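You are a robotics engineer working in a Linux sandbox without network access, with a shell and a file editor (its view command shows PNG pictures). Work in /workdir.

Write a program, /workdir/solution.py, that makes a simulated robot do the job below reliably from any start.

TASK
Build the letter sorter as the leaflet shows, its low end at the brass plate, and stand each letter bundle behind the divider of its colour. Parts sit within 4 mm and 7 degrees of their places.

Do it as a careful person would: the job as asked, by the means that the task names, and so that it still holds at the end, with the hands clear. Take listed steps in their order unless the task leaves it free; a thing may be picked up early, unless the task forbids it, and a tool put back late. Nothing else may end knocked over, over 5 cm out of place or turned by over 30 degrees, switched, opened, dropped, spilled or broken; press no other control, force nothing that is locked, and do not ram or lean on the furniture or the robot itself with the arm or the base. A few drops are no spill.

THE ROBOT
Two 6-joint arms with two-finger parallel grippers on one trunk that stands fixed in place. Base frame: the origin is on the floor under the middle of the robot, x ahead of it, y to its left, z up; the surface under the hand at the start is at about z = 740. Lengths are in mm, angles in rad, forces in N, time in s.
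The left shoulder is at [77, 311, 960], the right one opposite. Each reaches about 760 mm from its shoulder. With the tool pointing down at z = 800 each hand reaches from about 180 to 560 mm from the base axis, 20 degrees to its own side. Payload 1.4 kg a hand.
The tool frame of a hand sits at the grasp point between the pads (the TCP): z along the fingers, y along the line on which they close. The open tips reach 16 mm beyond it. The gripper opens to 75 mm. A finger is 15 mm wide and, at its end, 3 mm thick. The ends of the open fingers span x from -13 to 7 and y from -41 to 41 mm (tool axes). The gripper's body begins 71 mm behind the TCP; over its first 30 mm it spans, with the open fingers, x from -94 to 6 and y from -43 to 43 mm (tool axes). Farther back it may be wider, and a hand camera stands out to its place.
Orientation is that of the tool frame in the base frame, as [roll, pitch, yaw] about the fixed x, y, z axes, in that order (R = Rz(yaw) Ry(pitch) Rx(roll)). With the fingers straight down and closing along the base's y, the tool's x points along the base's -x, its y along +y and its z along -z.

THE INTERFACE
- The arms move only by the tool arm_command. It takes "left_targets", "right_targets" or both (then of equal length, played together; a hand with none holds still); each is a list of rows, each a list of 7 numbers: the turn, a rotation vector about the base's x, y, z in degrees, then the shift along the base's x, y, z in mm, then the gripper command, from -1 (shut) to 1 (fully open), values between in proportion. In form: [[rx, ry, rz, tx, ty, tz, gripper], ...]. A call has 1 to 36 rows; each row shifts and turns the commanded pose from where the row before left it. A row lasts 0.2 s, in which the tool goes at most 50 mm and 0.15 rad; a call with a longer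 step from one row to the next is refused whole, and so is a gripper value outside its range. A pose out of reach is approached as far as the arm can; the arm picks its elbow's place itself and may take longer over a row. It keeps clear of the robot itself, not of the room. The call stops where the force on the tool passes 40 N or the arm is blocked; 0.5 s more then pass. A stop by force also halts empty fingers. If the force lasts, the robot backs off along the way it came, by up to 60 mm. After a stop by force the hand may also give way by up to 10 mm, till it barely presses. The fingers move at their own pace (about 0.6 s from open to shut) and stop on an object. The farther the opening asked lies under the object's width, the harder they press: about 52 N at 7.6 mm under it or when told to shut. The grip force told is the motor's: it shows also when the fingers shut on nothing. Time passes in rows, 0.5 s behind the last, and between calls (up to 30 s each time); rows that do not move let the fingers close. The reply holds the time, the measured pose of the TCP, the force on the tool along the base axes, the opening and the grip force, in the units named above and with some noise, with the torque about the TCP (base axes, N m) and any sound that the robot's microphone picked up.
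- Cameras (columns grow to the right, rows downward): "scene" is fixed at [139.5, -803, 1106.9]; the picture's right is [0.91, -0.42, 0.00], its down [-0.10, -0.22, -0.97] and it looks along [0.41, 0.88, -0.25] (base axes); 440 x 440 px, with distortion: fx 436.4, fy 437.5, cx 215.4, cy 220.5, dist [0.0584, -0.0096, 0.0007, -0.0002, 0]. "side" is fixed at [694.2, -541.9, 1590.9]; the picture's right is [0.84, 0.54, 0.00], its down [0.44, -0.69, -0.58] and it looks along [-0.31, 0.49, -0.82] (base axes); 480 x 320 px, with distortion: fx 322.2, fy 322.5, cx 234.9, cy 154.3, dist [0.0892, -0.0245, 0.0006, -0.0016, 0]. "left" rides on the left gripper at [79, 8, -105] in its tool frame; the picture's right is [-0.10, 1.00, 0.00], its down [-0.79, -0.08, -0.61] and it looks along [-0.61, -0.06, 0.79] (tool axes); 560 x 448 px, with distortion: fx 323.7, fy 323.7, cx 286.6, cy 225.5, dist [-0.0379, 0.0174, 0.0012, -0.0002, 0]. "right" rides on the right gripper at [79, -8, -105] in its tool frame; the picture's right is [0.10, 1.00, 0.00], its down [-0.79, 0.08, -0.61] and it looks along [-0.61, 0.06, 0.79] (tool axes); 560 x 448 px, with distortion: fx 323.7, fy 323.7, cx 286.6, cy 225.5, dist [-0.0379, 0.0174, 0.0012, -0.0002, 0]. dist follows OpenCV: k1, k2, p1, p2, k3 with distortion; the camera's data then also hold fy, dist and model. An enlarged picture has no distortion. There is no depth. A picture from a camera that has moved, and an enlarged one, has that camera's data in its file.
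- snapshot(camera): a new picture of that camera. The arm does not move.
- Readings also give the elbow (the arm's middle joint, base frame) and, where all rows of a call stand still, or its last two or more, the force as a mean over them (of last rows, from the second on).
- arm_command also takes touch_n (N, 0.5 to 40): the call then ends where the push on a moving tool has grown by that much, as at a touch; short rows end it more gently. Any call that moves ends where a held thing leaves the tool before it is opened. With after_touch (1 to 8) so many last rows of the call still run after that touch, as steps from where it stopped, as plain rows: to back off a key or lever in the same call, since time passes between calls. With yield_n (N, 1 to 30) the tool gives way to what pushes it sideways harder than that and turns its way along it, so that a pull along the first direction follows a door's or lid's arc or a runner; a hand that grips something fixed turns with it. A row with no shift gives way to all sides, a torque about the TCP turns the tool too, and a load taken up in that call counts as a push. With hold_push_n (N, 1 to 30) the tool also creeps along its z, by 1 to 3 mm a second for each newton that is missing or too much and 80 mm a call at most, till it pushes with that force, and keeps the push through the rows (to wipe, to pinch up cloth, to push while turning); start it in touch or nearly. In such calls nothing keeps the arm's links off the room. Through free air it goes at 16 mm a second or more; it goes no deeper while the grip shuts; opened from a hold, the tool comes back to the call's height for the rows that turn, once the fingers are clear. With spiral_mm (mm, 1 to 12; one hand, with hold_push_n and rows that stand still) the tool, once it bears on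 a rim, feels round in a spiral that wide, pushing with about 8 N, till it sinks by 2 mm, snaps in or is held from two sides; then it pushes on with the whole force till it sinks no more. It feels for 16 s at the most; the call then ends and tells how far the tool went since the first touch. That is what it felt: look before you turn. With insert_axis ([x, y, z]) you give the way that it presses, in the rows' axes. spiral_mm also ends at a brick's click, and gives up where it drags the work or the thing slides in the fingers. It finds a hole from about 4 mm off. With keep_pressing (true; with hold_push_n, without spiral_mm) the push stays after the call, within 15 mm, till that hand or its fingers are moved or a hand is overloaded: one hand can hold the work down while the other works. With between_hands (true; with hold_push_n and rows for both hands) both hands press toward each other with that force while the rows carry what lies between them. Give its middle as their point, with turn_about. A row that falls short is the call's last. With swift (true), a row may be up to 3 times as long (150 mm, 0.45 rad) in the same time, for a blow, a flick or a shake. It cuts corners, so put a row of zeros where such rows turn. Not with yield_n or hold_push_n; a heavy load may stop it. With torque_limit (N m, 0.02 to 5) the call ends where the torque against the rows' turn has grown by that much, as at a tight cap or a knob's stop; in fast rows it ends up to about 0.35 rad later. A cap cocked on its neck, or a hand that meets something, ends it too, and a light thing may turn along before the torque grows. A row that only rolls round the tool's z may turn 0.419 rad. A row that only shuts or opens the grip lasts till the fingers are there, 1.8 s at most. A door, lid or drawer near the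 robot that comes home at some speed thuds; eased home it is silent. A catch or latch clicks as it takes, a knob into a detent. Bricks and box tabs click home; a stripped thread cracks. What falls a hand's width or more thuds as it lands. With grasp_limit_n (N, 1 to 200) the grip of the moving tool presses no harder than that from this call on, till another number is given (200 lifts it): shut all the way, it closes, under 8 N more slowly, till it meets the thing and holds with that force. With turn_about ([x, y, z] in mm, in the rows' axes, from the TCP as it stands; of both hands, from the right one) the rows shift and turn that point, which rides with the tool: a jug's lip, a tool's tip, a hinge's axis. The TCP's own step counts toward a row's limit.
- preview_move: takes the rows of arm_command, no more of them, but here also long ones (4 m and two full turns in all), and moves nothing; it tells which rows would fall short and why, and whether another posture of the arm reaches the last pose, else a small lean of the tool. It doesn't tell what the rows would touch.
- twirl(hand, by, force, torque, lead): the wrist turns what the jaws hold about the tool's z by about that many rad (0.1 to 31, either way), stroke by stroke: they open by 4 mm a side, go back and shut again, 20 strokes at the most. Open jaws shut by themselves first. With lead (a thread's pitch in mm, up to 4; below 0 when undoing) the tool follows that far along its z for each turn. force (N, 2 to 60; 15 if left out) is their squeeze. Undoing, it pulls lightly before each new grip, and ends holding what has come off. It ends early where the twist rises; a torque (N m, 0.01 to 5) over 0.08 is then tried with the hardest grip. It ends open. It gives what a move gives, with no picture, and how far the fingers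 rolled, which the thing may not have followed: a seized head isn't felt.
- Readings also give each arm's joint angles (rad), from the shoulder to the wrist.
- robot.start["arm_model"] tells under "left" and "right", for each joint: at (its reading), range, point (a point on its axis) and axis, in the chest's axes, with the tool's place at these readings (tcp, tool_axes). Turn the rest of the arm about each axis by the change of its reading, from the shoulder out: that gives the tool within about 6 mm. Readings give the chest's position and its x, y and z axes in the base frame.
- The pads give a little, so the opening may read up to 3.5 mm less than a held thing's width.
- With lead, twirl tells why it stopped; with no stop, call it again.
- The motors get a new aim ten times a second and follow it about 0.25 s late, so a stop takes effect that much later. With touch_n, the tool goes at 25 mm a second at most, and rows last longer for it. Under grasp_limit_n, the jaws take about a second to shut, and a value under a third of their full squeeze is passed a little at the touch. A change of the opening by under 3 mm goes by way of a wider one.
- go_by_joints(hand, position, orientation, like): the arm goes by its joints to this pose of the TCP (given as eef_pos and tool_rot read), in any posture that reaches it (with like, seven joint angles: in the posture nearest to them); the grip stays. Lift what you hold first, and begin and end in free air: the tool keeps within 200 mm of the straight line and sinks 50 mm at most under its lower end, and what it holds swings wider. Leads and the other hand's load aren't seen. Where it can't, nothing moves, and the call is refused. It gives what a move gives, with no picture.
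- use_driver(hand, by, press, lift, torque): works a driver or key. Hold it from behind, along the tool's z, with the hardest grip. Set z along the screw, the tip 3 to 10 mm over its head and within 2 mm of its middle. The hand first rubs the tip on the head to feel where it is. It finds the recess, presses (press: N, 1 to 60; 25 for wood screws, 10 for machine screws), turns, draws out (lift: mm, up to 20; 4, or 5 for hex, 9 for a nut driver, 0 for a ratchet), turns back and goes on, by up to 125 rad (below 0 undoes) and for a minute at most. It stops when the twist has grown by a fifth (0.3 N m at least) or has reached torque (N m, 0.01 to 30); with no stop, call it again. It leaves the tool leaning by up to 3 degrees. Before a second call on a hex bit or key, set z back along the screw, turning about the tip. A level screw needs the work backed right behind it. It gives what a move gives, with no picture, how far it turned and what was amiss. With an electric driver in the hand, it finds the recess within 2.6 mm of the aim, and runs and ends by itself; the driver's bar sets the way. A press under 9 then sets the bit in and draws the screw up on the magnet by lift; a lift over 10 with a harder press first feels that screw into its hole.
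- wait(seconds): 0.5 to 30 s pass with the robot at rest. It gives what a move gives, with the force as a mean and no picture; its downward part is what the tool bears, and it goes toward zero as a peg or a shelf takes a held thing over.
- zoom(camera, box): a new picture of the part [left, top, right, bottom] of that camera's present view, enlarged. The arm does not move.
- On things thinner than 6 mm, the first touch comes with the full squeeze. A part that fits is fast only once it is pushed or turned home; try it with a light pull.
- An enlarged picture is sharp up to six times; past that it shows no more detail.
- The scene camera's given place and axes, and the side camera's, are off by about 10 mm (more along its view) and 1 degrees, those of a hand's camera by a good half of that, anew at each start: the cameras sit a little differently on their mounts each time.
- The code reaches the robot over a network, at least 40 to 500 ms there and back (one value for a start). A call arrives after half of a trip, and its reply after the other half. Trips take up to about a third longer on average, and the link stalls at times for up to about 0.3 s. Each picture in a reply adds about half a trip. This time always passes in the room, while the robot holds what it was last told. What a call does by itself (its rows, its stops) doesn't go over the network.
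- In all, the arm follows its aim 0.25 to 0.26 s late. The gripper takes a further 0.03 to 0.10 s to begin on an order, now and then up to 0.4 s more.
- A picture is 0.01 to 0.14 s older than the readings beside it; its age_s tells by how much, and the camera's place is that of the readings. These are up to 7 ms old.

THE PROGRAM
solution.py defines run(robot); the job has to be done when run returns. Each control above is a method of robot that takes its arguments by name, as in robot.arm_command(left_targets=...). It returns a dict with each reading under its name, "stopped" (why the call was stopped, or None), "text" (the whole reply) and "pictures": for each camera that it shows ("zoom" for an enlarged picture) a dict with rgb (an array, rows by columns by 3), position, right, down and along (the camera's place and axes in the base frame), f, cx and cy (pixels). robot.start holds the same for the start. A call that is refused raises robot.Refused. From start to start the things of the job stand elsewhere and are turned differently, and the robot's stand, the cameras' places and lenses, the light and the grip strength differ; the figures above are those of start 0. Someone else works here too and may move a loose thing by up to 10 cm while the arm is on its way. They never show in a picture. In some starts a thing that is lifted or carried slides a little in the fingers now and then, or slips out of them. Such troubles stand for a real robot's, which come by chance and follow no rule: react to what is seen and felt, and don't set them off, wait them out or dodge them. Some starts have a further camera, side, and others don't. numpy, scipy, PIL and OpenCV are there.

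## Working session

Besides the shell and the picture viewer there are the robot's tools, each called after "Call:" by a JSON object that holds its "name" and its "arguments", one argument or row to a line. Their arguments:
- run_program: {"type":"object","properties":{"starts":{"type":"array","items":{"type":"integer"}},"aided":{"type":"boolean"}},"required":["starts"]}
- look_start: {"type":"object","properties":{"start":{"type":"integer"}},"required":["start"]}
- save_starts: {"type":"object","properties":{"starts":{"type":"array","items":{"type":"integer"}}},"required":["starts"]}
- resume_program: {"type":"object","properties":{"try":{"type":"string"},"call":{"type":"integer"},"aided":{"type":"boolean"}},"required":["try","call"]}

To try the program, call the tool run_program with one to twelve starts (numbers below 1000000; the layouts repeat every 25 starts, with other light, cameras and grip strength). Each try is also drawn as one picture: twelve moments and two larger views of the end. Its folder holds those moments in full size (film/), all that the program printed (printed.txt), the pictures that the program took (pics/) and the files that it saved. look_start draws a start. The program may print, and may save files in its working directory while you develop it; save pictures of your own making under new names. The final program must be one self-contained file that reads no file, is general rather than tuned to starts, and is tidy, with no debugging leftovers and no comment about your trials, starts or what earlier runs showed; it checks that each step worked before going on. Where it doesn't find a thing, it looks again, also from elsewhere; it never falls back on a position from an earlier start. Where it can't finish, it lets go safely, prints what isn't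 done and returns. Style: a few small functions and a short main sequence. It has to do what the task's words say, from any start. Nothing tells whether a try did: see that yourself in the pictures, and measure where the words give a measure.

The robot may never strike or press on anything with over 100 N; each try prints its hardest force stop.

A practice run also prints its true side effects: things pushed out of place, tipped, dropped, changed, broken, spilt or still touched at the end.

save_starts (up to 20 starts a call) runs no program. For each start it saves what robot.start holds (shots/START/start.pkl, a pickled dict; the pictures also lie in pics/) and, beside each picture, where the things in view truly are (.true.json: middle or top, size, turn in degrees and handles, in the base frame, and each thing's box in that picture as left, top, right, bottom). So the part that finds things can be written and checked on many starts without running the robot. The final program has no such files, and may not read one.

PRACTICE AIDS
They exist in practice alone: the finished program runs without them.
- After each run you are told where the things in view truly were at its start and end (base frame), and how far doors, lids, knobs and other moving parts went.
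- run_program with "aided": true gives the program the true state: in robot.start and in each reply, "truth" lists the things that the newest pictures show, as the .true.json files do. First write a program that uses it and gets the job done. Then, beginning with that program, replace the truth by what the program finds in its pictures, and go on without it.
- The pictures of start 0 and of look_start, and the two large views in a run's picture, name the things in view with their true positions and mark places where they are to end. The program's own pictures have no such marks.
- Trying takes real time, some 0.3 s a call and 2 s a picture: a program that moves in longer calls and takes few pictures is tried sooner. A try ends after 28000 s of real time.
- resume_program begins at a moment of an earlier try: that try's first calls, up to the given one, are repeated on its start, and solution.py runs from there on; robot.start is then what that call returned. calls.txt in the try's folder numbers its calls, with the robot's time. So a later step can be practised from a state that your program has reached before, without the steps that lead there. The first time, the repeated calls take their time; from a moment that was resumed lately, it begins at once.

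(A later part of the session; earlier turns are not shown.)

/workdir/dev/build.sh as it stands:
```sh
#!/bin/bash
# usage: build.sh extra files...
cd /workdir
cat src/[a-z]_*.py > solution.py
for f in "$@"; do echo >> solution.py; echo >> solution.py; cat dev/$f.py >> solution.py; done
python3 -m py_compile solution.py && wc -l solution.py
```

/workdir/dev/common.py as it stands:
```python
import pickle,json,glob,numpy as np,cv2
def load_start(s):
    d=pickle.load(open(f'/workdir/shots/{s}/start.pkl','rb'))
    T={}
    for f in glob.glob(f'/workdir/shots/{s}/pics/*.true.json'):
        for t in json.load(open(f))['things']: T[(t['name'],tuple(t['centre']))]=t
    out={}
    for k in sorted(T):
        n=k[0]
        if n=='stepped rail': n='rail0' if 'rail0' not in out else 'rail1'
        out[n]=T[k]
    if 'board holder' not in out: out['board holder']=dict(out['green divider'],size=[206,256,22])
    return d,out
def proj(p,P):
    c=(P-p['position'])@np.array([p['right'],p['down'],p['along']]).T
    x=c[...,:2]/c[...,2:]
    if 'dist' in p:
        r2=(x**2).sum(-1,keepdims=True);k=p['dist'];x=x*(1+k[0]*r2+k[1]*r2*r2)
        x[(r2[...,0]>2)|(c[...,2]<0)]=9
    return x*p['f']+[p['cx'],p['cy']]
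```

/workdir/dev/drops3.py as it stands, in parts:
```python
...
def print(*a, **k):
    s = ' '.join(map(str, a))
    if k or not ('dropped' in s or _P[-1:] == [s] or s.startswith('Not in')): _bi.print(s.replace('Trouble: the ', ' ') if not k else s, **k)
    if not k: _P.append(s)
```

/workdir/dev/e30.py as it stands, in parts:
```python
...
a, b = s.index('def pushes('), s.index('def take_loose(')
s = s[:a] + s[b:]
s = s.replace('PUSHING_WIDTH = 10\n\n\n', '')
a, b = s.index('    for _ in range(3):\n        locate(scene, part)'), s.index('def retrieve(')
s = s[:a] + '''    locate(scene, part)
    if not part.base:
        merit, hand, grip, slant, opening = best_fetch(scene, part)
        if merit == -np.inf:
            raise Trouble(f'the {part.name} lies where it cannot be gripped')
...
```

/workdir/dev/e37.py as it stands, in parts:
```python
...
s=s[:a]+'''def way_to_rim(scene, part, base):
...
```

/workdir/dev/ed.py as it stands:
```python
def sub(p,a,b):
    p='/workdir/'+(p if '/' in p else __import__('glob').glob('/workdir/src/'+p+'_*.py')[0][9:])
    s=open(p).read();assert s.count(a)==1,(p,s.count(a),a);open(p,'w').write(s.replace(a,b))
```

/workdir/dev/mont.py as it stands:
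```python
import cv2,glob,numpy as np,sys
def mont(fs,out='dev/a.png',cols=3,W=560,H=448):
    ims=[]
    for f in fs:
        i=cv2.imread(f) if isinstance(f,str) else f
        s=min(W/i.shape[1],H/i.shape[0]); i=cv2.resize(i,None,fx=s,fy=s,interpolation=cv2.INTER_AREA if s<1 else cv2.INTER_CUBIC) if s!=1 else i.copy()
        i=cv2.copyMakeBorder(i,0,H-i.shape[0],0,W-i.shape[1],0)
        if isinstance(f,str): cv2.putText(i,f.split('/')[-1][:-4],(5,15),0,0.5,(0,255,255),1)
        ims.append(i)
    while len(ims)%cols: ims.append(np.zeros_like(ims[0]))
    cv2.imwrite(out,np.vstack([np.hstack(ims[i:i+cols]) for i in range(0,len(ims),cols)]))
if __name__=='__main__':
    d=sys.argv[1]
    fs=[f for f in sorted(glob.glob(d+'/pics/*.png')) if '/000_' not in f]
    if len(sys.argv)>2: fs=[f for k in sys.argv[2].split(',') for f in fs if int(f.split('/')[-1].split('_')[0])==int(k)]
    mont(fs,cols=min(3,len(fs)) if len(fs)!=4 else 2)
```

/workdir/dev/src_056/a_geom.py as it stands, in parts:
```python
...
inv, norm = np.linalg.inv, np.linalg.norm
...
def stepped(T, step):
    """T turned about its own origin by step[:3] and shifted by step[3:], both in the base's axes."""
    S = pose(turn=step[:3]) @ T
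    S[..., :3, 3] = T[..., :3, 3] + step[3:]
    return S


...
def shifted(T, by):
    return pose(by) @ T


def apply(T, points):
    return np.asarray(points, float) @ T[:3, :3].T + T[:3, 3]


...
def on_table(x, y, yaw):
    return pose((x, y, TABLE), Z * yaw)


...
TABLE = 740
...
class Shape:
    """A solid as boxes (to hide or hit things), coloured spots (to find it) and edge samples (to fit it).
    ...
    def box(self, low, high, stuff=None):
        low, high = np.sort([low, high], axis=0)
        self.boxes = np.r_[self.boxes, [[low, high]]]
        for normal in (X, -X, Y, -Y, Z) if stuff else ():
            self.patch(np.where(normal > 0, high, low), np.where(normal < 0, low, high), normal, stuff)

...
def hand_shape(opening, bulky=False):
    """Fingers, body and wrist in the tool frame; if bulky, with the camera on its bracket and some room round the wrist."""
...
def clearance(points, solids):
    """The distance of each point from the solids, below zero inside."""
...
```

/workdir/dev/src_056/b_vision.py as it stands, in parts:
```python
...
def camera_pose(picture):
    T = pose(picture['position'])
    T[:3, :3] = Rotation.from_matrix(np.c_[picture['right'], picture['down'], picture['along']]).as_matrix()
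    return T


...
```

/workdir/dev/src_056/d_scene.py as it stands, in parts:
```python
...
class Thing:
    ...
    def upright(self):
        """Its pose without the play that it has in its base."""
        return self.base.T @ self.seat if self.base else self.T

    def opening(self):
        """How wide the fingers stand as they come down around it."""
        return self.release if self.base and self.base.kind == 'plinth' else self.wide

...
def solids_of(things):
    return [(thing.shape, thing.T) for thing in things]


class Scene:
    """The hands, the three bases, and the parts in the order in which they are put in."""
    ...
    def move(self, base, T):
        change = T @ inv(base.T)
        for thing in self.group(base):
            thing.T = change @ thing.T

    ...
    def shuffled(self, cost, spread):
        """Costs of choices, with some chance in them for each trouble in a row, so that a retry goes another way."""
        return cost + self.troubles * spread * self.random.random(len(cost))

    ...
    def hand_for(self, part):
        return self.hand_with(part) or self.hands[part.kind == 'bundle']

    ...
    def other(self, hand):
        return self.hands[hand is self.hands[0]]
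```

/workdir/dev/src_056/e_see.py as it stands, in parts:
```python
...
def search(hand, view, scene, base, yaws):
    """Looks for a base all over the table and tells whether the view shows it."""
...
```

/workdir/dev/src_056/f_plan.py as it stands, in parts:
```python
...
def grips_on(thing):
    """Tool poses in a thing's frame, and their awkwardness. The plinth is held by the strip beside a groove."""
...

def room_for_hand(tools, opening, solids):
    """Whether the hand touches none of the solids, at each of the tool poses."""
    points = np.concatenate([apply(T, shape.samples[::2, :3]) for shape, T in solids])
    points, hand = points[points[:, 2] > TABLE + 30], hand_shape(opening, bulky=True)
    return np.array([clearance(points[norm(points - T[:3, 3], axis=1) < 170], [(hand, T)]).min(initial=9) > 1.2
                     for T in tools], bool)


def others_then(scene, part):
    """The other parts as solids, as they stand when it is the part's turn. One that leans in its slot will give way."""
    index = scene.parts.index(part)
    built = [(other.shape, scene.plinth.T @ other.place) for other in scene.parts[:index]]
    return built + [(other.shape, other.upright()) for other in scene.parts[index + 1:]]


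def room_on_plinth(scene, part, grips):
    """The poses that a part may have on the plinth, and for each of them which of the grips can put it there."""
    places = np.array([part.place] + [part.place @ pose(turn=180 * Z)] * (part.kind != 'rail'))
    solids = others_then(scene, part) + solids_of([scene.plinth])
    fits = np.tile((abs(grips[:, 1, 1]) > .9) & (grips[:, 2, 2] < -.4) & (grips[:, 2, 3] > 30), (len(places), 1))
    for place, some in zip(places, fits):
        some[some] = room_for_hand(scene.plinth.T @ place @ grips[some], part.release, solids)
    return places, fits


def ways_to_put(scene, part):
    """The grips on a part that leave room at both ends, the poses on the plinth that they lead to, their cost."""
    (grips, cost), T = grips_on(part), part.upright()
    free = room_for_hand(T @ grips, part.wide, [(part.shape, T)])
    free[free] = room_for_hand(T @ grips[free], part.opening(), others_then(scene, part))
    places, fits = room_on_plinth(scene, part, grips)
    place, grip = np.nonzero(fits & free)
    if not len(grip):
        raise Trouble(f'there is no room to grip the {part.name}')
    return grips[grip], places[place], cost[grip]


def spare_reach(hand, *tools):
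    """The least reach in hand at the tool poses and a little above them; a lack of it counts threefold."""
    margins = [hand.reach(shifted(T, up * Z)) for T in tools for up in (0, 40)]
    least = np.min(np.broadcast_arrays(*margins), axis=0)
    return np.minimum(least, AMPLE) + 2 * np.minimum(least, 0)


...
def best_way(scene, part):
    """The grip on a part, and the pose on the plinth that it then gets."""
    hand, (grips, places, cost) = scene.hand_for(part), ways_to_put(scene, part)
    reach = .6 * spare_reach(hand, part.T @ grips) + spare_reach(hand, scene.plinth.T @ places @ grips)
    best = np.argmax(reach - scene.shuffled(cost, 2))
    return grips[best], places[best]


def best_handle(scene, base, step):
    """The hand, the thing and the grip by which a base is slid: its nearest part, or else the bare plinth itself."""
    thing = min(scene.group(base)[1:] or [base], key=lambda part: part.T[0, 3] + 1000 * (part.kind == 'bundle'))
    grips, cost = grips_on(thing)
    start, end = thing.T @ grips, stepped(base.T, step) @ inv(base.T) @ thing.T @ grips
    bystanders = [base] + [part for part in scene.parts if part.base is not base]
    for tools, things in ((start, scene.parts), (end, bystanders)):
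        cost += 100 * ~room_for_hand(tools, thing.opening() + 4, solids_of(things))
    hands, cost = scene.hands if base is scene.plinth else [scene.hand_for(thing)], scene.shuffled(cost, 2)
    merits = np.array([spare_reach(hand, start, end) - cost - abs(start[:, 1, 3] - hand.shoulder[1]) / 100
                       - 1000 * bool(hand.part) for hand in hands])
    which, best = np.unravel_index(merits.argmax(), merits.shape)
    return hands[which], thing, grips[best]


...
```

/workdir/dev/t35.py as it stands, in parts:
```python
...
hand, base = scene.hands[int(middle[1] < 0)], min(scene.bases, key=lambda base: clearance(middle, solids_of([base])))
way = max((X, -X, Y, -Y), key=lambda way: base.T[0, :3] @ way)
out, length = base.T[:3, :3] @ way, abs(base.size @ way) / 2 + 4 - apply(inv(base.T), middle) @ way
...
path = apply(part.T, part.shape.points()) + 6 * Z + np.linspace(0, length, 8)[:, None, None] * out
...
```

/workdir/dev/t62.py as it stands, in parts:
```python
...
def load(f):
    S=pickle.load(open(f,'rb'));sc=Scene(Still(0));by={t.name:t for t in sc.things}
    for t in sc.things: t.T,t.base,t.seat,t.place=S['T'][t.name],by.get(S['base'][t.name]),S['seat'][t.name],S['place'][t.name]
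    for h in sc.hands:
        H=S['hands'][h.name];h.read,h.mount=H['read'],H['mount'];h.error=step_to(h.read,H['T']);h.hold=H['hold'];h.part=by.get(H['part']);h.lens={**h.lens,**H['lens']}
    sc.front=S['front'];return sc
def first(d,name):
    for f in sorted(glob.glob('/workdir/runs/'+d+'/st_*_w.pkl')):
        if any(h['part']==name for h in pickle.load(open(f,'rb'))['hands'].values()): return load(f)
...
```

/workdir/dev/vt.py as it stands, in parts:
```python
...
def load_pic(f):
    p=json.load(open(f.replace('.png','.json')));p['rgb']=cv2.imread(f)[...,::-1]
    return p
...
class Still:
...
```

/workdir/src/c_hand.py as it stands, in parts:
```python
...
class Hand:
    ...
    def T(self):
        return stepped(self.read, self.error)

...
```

```bash
cd /workdir/dev; cat t67.py; cat > t70.py <<'E'
from t62 import *
ref=first('050_start10','green divider')
cam=Shape(); cam.box((10, -25, -125), (100, 25, -88))
def camgap(tool,solids):
    pts=np.concatenate([apply(T, s.samples[:, :3]) for s, T in solids]); return clearance(pts,[(cam,tool)]).min()
d='/workdir/runs/057_start417/pics/'
sc=Scene(Still(17)); sc.plinth.T=on_table(406,-56,-97)
for part in sc.parts[:8]: part.base,part.seat=sc.plinth,part.place;part.T=part.upright()
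h=sc.hands[1]; b=sc.parts[8]
for n in (393,395):
    p=load_pic(d+'%03d_zoom.png'%n); tool=camera_pose(p)@inv(h.given_mount)
    print(n,tool[:3,3],tool[:3,2],[round(camgap(shifted(tool,-k*Z),solids_of(sc.parts[:8]))) for k in (0,20,42)])
for x,y,a in ((470,-287,-83),(460,-280,-78),(460,-270,-75),(470,-290,-75)):
    sc.move(sc.holders[1],on_table(x,y,a))
    g,pl=best_way(sc,b); T=b.T@g
    print(x,y,a,g[:3,3],T[:3,3],T[:3,2],apply(T,h.mount[:3,3]),camgap(T,others_then(sc,b)))
E
python3 t70.py
```

```text
import os; os.environ['OMP_NUM_THREADS']=os.environ['OPENBLAS_NUM_THREADS']='1'
import vt
from t62 import *
import multiprocessing as mp
np.set_printoptions(precision=0,suppress=True,linewidth=200)
def one(d):
    n=[int(l.split()[0]) for l in open(d+'/log.txt') if 'build first rail' in l][0]
    f=[f for f in sorted(glob.glob(d+'/st_*_s.pkl')) if int(f.split('_')[-2])>n][0]
    o=[d[-8:]]
    for N in (0,315):
        vt.NEAREST=N;sc=load(f);s=plinth_slide(sc)
        if s is not None: sc.move(sc.plinth,stepped(sc.plinth.T,s))
        o+=[sc.plinth.T[:2,3],round(heading(sc.plinth.T))]
    A=[];Rm=[];Re=[]
    for p in sc.parts:
        grips, places, cost = ways_to_put(sc, p);h=sc.hand_for(p)
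        re=spare_reach(h, shifted(p.T, -X * max(0, p.T[0, 3] - 480)) @ grips, sc.plinth.T @ places @ grips);b=(re-cost).argmax()
        place=sc.plinth.T@places[b];tool=place@grips[b];ob=sc.other(h);T=lookout(ob,sc,place,tool)
        A.append(np.degrees(np.arcsin(squareness((T@ob.mount)[:3,3],place))));Re.append(re[b])
        Rm.append(norm((apply(T, HAND_CORNERS)[:, None] - apply(tool, HAND_CORNERS))[..., :2], axis=-1).min())
    return ' '.join(map(str,o+['angle',np.array(A[4:7]+A[9:10]),'min %.0f'%min(A),'room %.0f reach %.0f'%(min(Rm),min(Re))]))
if __name__=='__main__':
    D={int(d.split('start')[1])%25:d for b in ('049','050','053') for d in glob.glob(f'/workdir/runs/{b}_start*')}
    for r in mp.Pool().imap(one,[D[k] for k in sorted(D)]): print(r,flush=True)
393 [ 440.55 -251.38  868.69] [ 0.07 -0.33 -0.94] [-3, -10, -11]
395 [ 440.49 -247.25  866.2 ] [ 0.07 -0.34 -0.94] [-7, -14, -14]
470 -287 -83 [44.  0. 76.] [ 446.58 -334.21  824.  ] [-0.04  0.34 -0.94] [ 468.3  -443.56  895.26] 70.12606511048772
460 -280 -78 [44.  0. 76.] [ 440.78 -329.07  824.  ] [-0.07  0.33 -0.94] [ 471.95 -436.11  895.26] 70.12606511048784
460 -270 -75 [-44.   0.  76.] [ 420.6  -235.01  824.  ] [-0.13  0.48 -0.87] [ 460.09 -350.59  874.87] 29.648629617726524
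470 -290 -75 [-44.   0.  76.] [ 430.6  -255.01  824.  ] [-0.13  0.48 -0.87] [ 470.09 -370.59  874.87] 29.648629617726606
```

```bash
cd /workdir; cmp solution.py dev/solution_057.py && echo same; ls runs | tail -3; cat src/e_see.py | sed -n 1,225p
```

```text
same
057_start421
057_start422
057_start423


# ---------------------------------------------------------------- finding things

LOOSE_VIEW = (3, 3, 3, 14, 14, 14)  # spreads of beliefs: degrees about, then mm along, a thing's own x, y and z
PLAY, CAUGHT = (2.5, .3, .6, 3, 1.2, .4), (2.5, 3, .6, 3, .6, 6)  # of a part that is home in its slots, and only partly in
SEEN, FOUND = .55, .64  # the share of its edges that a thing must show where it is expected, and elsewhere
WHOLE_TABLE = [(x, y) for x in (400, 550) for y in range(-375, 376, 150)]
VANTAGES = [((170, 190, 1130), (400, 150)), ((230, 330, 1130), (500, 30)), ((250, 330, 1150), (480, 330))]


class Lost(Trouble):
    """A base is not where it was last seen."""

    def __init__(self, base):
        super().__init__(f'the {base.name} is not where it was')
        self.base = base


class Missing(Trouble):
    """A part is not where it should be."""

    def __init__(self, part):
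        super().__init__(f'the {part.name} is not where it should be')
        self.part = part


def calibrate(hand):
    """Finds the camera's cast from the table's colour, and how it sits on the hand from the fingers' outlines."""
    view = hand.look()
    rgb = view.colours(view.project(np.mgrid[360:700:8, -500:500:8, TABLE:TABLE + 1][..., 0].T)).reshape(-1, 3)
    cast = np.ones(3)
    for _ in range(6):
        weight = likeness(rgb * cast, STUFF.index('table')) ** .3
        cast = TABLE_COLOUR / np.average(rgb, axis=0, weights=weight)
    hand.balance = hand.balance * cast
    view.T, view.rgb, view.riders = hand.given_mount, view.rgb * np.float32(cast), []
    fingers = SimpleNamespace(shape=finger_outlines(), T=np.eye(4))
    share = fit([view], [fingers], [], [(view, view.T, (.6, .6, .6, 6, 6, 9), None)], (60, 12, 4))
    if share > .75:
        hand.mount = view.T
    return share > .75


def standing(scene, base):
    """The beliefs that the parts on a base stand at their seats."""
    return [(part, part.upright(), PLAY, None) for part in scene.group(base)[1:]]


def lock(hand, view, scene, base):
    """Fits the view to a base and its parts, and returns the share of their edges that it shows."""
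    group, solids = scene.group(base), scene.things + [scene.other(hand)]
    loose = (view, view.T, LOOSE_VIEW, None)
    share = best_fit([view], group, solids, loose, (5, 5, 4), (40, 10, 4))
    if share < .35:
        return share
    fit([view], group, solids, [loose], (4,))
    for belief in standing(scene, base):
        if belief[0].share < .7:
            best_fit([view], belief[:1], solids, belief, (4,), (18, 8, 4), (40, 10, 4))
    return fit([view], group, solids, [loose] + standing(scene, base), (4, 4))


def likely_poses(view, scene, base, yaws):
    """The poses of a base on the table at which its colours and those of its parts match the view best."""
    (maps, rays), eye = view.coarse(), view.T[:3, 3]
    maps[:, view.hidden(eye + 500 * (rays - eye), [])] = maps[:, -1] = .25
    grid = np.mgrid[-72:73:12, -72:73:12, :1].reshape(3, -1).T
    taken, found = np.array([other.T[:3, 3] for other in scene.bases if other is not base]), []
    for T in (on_table(*centre, yaw) for centre in WHOLE_TABLE for yaw in yaws):
        solids = [(thing.shape, T @ thing.seat) for thing in scene.group(base)]
        spots = np.concatenate([np.c_[apply(at, shape.spots[:, :3]), shape.spots[:, 3:6] @ at[:3, :3].T,
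                                      shape.spots[:, 6]] for shape, at in solids])
        weight = (spots[:, 3:6] * unit(eye - spots[:, :3])).sum(1)
        seen = weight > .15
        seen[seen] = ~pierced(eye, spots[seen, :3], solids)
        stuff, weight = spots[seen, 6].astype(int), weight[seen]
        weight *= 1 / weight.sum() + 1 / np.bincount(stuff, weight)[stuff] / len(set(stuff))  # rare colours count more
        score = maps[stuff, view.cells(spots[seen, :3] + grid[:, None])] @ weight
        score *= norm(T[:3, 3] + grid[:, None] - taken, axis=-1).min(1) > 160
        found.append((score.max(), shifted(T, grid[score.argmax()])))
    chosen = []
    for _, T in sorted(found, key=lambda item: -item[0]):
        if sum(norm((T - other)[:3, 3]) < 80 for other in chosen) < 6:
            chosen.append(T)
    return chosen[:12]


def adopt(hand, view, scene, base):
    """Takes the hand's height and tilt from a fitted view, and the base's place on the table."""
    change = stepped(view.T, -step_to(hand.T @ hand.mount, view.T) * FLAT) @ inv(view.T)
    scene.move(base, change @ base.T)
    view.T = change @ view.T
    hand.seen_from(view)


def search(hand, view, scene, base, yaws):
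    """Looks for a base all over the table and tells whether the view shows it."""
    group, camera, trials = scene.group(base), view.T, []
    before = [thing.T for thing in group]
    for T in likely_poses(view, scene, base, yaws):
        place_all([view] + group, [camera] + [T @ thing.seat for thing in group])
        trials.append((lock(hand, view, scene, base), view.T, [thing.T for thing in group]))
        if len(trials) > 3 and max(trial[0] for trial in trials) > .8:
            break
    share, view.T, poses = max(trials, key=lambda trial: trial[0])
    place_all(group, poses if share > FOUND else before)
    if share > FOUND:
        adopt(hand, view, scene, base)
    return share > FOUND


def squareness(eye, T):
    """How squarely eyes face a board at the pose T: zero where they see it edge on."""
    return abs(unit(apply(inv(T), eye) - 45 * Z)[..., 1])


def credible(hand, view):
    """Whether a fitted view has the hand's tilt and height anywhere near its readings."""
    error = step_to(hand.read @ hand.mount, view.T)
    return norm(error[:2]) < 10 and abs(error[5]) < 30


def sight(hand, scene, base, focus=None):
    """A fitted view of a base through the hand's camera."""
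    view = hand.look(focus)
    if lock(hand, view, scene, base) < SEEN or not credible(hand, view):
        raise Lost(base)
    adopt(hand, view, scene, base)
    return view


def stand_back(hand, scene, vantage=-1):
    """Takes the hand up to a vantage; the last one is the farthest out of the way."""
    (x, y, z), (ahead, aside) = VANTAGES[vantage]
    hand.travel(hand.aimed((x, y * hand.side, z), (ahead, aside * hand.side, TABLE + 20)), scene.headroom())


def find(hand, scene, base, yaws):
    """Looks over the whole table for a base, from one vantage after the other."""
    for vantage in range(len(VANTAGES)):
        stand_back(hand, scene, vantage)
        if search(hand, hand.look(), scene, base, yaws):
            return
    raise Trouble(f'the {base.name} cannot be found')


def find_again(scene, base):
    for hand in sorted(scene.hands, key=lambda hand: hand.side * hand.T[1, 3]):
        stand_back(hand, scene)
        hand.error = np.zeros(6)
    hand = min(scene.hands, key=lambda hand: 1000 * bool(hand.part) - hand.side * base.T[1, 3])
    hand.opening = 75
    find(hand, scene, base, bearing(base.T[:, 0]) + np.arange(-48, 49, 8))


def square_up(scene):
    """Has the right hand find the plinth too, and turns the scene so that both hands are seen where they are read."""
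    (left, right), plinth, by_left = scene.hands, scene.plinth, scene.plinth.T
    find(right, scene, plinth, bearing(by_left[:, 0]) + np.arange(-16, 17, 8))
    seen, read = np.array([inv(by_left) @ left.T, inv(plinth.T) @ right.T]), np.array([left.read, right.read])
    T = on_table(0, 0, bearing((read[0] - read[1])[:, 3]) - bearing((seen[0] - seen[1])[:, 3]))
    T[:2, 3] = (read - T @ seen)[:, :2, 3].mean(0)
    scene.move(plinth, T)
    for hand, relative in zip(scene.hands, seen):
        hand.error = step_to(hand.read, T @ relative)


def table_front(view, plinth):
    """How near to the robot the table reaches in front of the plinth."""
    start = apply(plinth.T, plinth.corners)[:, 0].min() - 15
    points = np.mgrid[start:150:-3, -150:151:10, TABLE:TABLE + 1][:, :, :, 0].transpose(1, 2, 0) + plinth.T[1, 3] * Y
    pixels = view.project(points)
    on_table_top = ((likeness(view.colours(pixels), STUFF.index('table')) > .2) & view.inside(pixels)).mean(1) > .4
    return points[np.argmin(on_table_top), 0, 0]


def end_face(end):
    """Points on an end face of the plinth, and which of them the brass plate would cover."""
    points = np.array([(x, -107, z) for x in np.r_[-84:-44:4, -28:29:4, 48:85:4] for z in (8, 12, 16)])
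    return apply(end, points), abs(points[:, 0]) < 30


def plain_sight(eye, end, scene):
    """How squarely an eye sees an end face of the plinth, or zero where too much of it is hidden."""
    points, on_plate = end_face(end)
    free = ~pierced(eye, points, solids_of(scene.things))
    return -end[:3, 1] @ unit(eye - points.mean(0)) * (min(free[on_plate].mean(), free[~on_plate].mean()) > .6)


def face_brass_plate(scene):
    """Looks at an end of the plinth and turns its frame so that the brass plate is at -y."""
    plinth = scene.plinth
    eyes = [(hand, np.array([x, y * hand.side, 1070])) for hand in scene.hands
            for x in (150, 250, 350) for y in (150, 250, 350, 420)]
    sights = [(hand, eye, turn) for hand, eye in eyes for turn in (0, 180)
              if hand.reach(hand.aimed(eye, plinth.T[:3, 3])) > 0]
    sights.sort(key=lambda s: -plain_sight(s[1], plinth.T @ pose(turn=s[2] * Z), scene))
    for hand, eye, turn in sights[:6]:
        hand.travel(hand.aimed(eye, plinth.T[:3, 3]), scene.headroom())
        sight(hand, scene, plinth)
        view = sight(hand, scene, plinth, apply(plinth.T, plinth.corners))
        points, on_plate = end_face(plinth.T @ pose(turn=turn * Z))
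        free = ~view.hidden(points, solids_of(scene.things))
        yellowness = -tint(view.colours(view.project(points)[None])[0])[:, 1]
        stand_back(hand, scene)
        if min((free & on_plate).sum(), (free & ~on_plate).sum()) > 12:
            brass = np.median(yellowness[free & on_plate]) - np.median(yellowness[free & ~on_plate])
            if not .06 < brass < .14:
                plinth.T = plinth.T @ pose(turn=(turn if brass > .1 else turn + 180) * Z)
                return
    raise Trouble('the brass plate cannot be made out')


def survey(scene):
    (left, right), (boards, letters, plinth) = scene.hands, scene.bases
    for hand in scene.hands:
        if not any(stand_back(hand, scene, vantage) or calibrate(hand) for vantage in range(len(VANTAGES))):
            raise Trouble(f'the {hand.name} camera does not show its fingers')
    find(left, scene, plinth, range(0, 180, 8))
    square_up(scene)
    find(left, scene, boards, range(0, 360, 8))
    find(right, scene, letters, range(0, 360, 8))
    scene.front = table_front(sight(left, scene, plinth), plinth)
    face_brass_plate(scene)
```

```bash
cd /workdir/dev; cat > t71.py <<'E'
import os; os.environ['OMP_NUM_THREADS']=os.environ['OPENBLAS_NUM_THREADS']='1'
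from t62 import *
import re, multiprocessing as mp
def takes(d):
    L=open(d+'/log.txt').read().split('\n');out=[];cur=None;sl=False
    for l in L:
        if m:=re.search(r'\d  build (.*)',l): cur=m[1]
        if re.search(r' slide (plinth|board|letter)',l): sl=True
        if 'slide dragged' in l or '!! slide' in l: sl=False
        if (m:=re.search(r' take (left|right) (.*) x (\S+) lean (\S+)',l)) and not sl and m[2]==cur:
            n=int(l.split()[0]); f=d+'/st_%03d_s.pkl'%(n+3)
            if os.path.exists(f): out.append((f,m[2],m[3],m[4]))
    return out
if __name__=='__main__':
  E=[]
  for d in sorted(glob.glob('/workdir/runs/04[9]_*')+glob.glob('/workdir/runs/05[03]_*')):
    for f,name,x,lean in takes(d):
        S=pickle.load(open(f,'rb'));tr={t['name']:t for t in S['truth']};h=S['base'][name]
        if h in tr and 'sorter plinth' in tr:
            P,H=(on_table(*tr[k]['centre'][:2],tr[k]['yaw']) for k in ('sorter plinth',h))
            E.append(((inv(S['T'][h])@S['T']['plinth']-inv(H)@P)[:2,3],h))
  for h in ('board holder','letter holder'):
    e=np.array([a for a,b in E if b==h and norm(a)<200]);print(h,len(e),'mean',e.mean(0),'pct x',np.percentile(e[:,0],[0,5,50,95,100]),'y',np.percentile(e[:,1],[0,5,50,95,100]))
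E
python3 t71.py
```

```text
board holder 252 mean [0.86 0.39] pct x [-17.21  -6.31   1.04   7.6   14.45] y [-12.97  -6.51   0.22   8.62  20.27]
letter holder 140 mean [-0.45  1.85] pct x [-18.5   -6.8   -0.66   6.28  20.35] y [-8.64 -5.52  1.43  8.85 21.15]
```

```bash
cd /workdir/dev; cp -r ../src src_057; cat > e50.py <<'E'
from ed import sub
sub('f', '''def room_for_hand(tools, opening, solids):
    """Whether the hand touches none of the solids, at each of the tool poses."""
    points = np.concatenate([apply(T, shape.samples[::2, :3]) for shape, T in solids])
    points, hand = points[points[:, 2] > TABLE + 30], hand_shape(opening, bulky=True)
    return np.array([clearance(points[norm(points - T[:3, 3], axis=1) < 170], [(hand, T)]).min(initial=9) > 1.2
                     for T in tools], bool)


def others_then(scene, part):
    """The other parts as solids, as they stand when it is the part's turn. One that leans in its slot will give way."""
    index = scene.parts.index(part)
    built = [(other.shape, scene.plinth.T @ other.place) for other in scene.parts[:index]]
    return built + [(other.shape, other.upright()) for other in scene.parts[index + 1:]]
''', '''def gaps_for_hand(tools, opening, solids):
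    """How near the hand comes to the solids, at each of the tool poses."""
    points = np.concatenate([np.zeros((0, 3))] + [apply(T, shape.samples[::2, :3]) for shape, T in solids])
    points, hand = points[points[:, 2] > TABLE + 30], hand_shape(opening, bulky=True)
    return np.array([clearance(points[norm(points - T[:3, 3], axis=1) < 170], [(hand, T)]).min(initial=99) for T in tools])


def room_for_hand(tools, opening, solids):
    return gaps_for_hand(tools, opening, solids) > 1.2


def crowding(tools, solids):
    """The cost of coming near to parts on another base; the bases' places are known only roughly against each other."""
    return np.maximum(0, 30 - gaps_for_hand(tools, 40, solids))


def others_then(scene, part):
    """As solids, the parts that are in and those that wait when it is the part's turn. One that leans will give way."""
    index = scene.parts.index(part)
    built = [(other.shape, scene.plinth.T @ other.place) for other in scene.parts[:index]]
    return built, [(other.shape, other.upright()) for other in scene.parts[index + 1:]]
''')
sub('f', '''    solids = others_then(scene, part) + solids_of([scene.plinth])
''', '''    solids = sum(others_then(scene, part), solids_of([scene.plinth]))
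''')
sub('f', '''    (grips, cost), T = grips_on(part), part.upright()
    free = room_for_hand(T @ grips, part.wide, [(part.shape, T)])
    free[free] = room_for_hand(T @ grips[free], part.opening(), others_then(scene, part))
''', '''    (grips, cost), (built, waiting), T = grips_on(part), others_then(scene, part), part.upright()
    free = room_for_hand(T @ grips, part.wide, [(part.shape, T)])
    free[free] = room_for_hand(T @ grips[free], part.opening(), built + waiting)
''')
sub('f', '''    reach = .6 * spare_reach(hand, part.T @ grips) + spare_reach(hand, scene.plinth.T @ places @ grips)
    best = np.argmax(reach - scene.shuffled(cost, 2))
''', '''    (built, waiting), start, end = others_then(scene, part), part.T @ grips, scene.plinth.T @ places @ grips
    cost += crowding(start, waiting if part.base is scene.plinth else built) + crowding(end, waiting)
    best = np.argmax(.6 * spare_reach(hand, start) + spare_reach(hand, end) - scene.shuffled(cost, 2))
''')
sub('f', '''        cost += 100 * ~room_for_hand(tools, thing.opening() + 4, solids_of(things))
''', '''        cost += 100 * ~room_for_hand(tools, thing.opening() + 4, solids_of(things)) + crowding(tools, solids_of(bystanders))
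''')
E
python3 e50.py; grep -n "others_then" ../src/*.py; cat > t72.py <<'E'
from t71 import *
import vt
np.set_printoptions(precision=0,suppress=True,linewidth=200)
real=vt.crowding
def one(d):
    o=[];n=0
    for f,name,x,lean in takes(d):
        sc=load(f);p=[t for t in sc.parts if t.name==name][0]
        if p.base not in sc.holders: continue
        h=sc.hand_for(p);b,w=others_then(sc,p);r=[];n+=1
        for c in (lambda t,s:0,real):
            vt.crowding=c;g,pl=best_way(sc,p);A,B=p.T@g,sc.plinth.T@pl@g
            gaps=gaps_for_hand(A[None],40,b)[0],gaps_for_hand(B[None],40,w)[0]
            r.append('x %3.0f lean %3.0f gaps %3.0f %3.0f reach %3.0f %3.0f'%(g[0,3],np.degrees(np.arcsin(g[2,0])),*gaps,spare_reach(h,A),spare_reach(h,B)))
            if min(gaps)>30 and len(r)==1: break
        if len(r)>1: o.append('%s %-14s %s -> %s'%(d[-12:],name,r[0],r[1] if r[0]!=r[1] else 'same'))
    return n,o
if __name__=='__main__':
    D={int(d.split('start')[1])%25:d for b in ('049','050','053') for d in glob.glob(f'/workdir/runs/{b}_start*')}
    N=0
    for n,r in mp.Pool().imap(one,[D[k] for k in sorted(D)]):
        N+=n
        for l in r: print(l,flush=True)
    print(N)
E
time timeout 400 python3 t72.py
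```

```text
../src/f_plan.py:39:def others_then(scene, part):
../src/f_plan.py:49:    solids = sum(others_then(scene, part), solids_of([scene.plinth]))
../src/f_plan.py:58:    (grips, cost), (built, waiting), T = grips_on(part), others_then(scene, part), part.upright()
../src/f_plan.py:139:    (built, waiting), start, end = others_then(scene, part), part.T @ grips, scene.plinth.T @ places @ grips
053_start302 black divider  x  66 lean -50 gaps  28  22 reach  20  19 -> x  66 lean  30 gaps  41  47 reach  20  11
053_start308 red bundle     x -22 lean -10 gaps  18  99 reach  12  20 -> x  44 lean -30 gaps  99  99 reach  18  20
053_start312 red bundle     x -22 lean -10 gaps  15  99 reach  20  20 -> x   0 lean -10 gaps  37  99 reach  17  20
/050_start13 yellow bundle  x -44 lean  -0 gaps  18  99 reach  20  20 -> x  44 lean  -0 gaps  99  99 reach  20  20
/050_start18 first rail     x -60 lean -10 gaps  99  17 reach  20  20 -> x  60 lean -40 gaps  99  99 reach  20  20
253
real	0m52.992s
user	1m39.793s
sys	0m0.451s
```

```bash
cd /workdir/dev; cat > t73.py <<'E'
from t71 import *
import vt
np.set_printoptions(precision=0,suppress=True,linewidth=200)
real=vt.crowding
def one(d):
    o=[];n=0;F=sorted(glob.glob(d+'/st_*_s.pkl'))
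    for l in open(d+'/log.txt'):
        if not (m:=re.search(r' slide (plinth|board holder|letter holder) \[(.*)\]',l)): continue
        k=int(l.split()[0]);sc=load([f for f in F if int(f.split('_')[-2])<=k][-1]);base=[t for t in sc.bases if t.name==m[1]][0]
        step=np.array(m[2].split(),float);r=[];n+=1
        by=solids_of(p for p in sc.parts if p.base is not base)
        for c in (lambda t,s:0,real):
            vt.crowding=c;h,t,g=best_handle(sc,base,step);A=t.T@g;B=stepped(base.T,step)@inv(base.T)@A
            gaps=gaps_for_hand(np.array([A,B]),40,by)
            r.append('%s %s lean %3.0f gaps %3.0f %3.0f reach %3.0f %3.0f'%(h.name,g[:2,3],np.degrees(np.arcsin(g[2,0])),*gaps,spare_reach(h,A),spare_reach(h,B)))
            if min(gaps)>30 and len(r)==1: break
        if len(r)>1: o.append('%s %-14s %s -> %s'%(d[-12:],t.name,r[0],r[1] if r[0]!=r[1] else 'same'))
    return n,o
if __name__=='__main__':
    D={int(d.split('start')[1])%25:d for b in ('049','050','053') for d in glob.glob(f'/workdir/runs/{b}_start*')}
    N=0
    for n,r in mp.Pool().imap(one,[D[k] for k in sorted(D)]):
        N+=n
        for l in r: print(l,flush=True)
    print(N)
E
time timeout 300 python3 t73.py; cd ..; awk 'length>130' src/*.py
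```

```text
s/049_start0 plinth         right [-78.  65.] lean  -0 gaps  30  35 reach  20  20 -> same
053_start302 plinth         right [-78.  65.] lean  -0 gaps   7  60 reach  20  20 -> same
053_start305 plinth         right [-78.   0.] lean  -0 gaps  13  60 reach  20  20 -> right [-78.  65.] lean  -0 gaps  27  75 reach  20  20
053_start306 plinth         right [-78.   0.] lean  -0 gaps  22  35 reach  20  20 -> same
053_start307 plinth         right [-78.  65.] lean  -0 gaps  29  52 reach  20  20 -> same
053_start311 plinth         right [-78.  65.] lean  -0 gaps  22  30 reach  20  20 -> same
/050_start13 plinth         right [-78.   0.] lean  -0 gaps  37  23 reach  20  20 -> right [-78.  65.] lean  -0 gaps  37  56 reach  20  20
/050_start14 plinth         right [-78.   0.] lean  -0 gaps  26  38 reach  20  20 -> left [78. 65.] lean  -0 gaps  47  66 reach  20  20
/050_start15 plinth         right [-78.  65.] lean  -0 gaps  22  81 reach  20  20 -> same
/050_start16 plinth         right [-78.   0.] lean  -0 gaps  13  74 reach  20  20 -> right [-78.  65.] lean  -0 gaps  57  99 reach  20  20
/050_start17 plinth         right [-78.  65.] lean  -0 gaps  13  46 reach  20  20 -> same
/050_start20 yellow bundle  right [0. 0.] lean  -0 gaps  29  27 reach  20  20 -> right [22.  0.] lean  -0 gaps  86  61 reach  20  20
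113
real	0m7.663s
user	0m13.480s
sys	0m0.159s
```

```bash
cd /workdir; dev/build.sh; grep -c "FAULT\|_log" solution.py; cp solution.py dev/solution_058.py
```

```text
1817 solution.py
0
```

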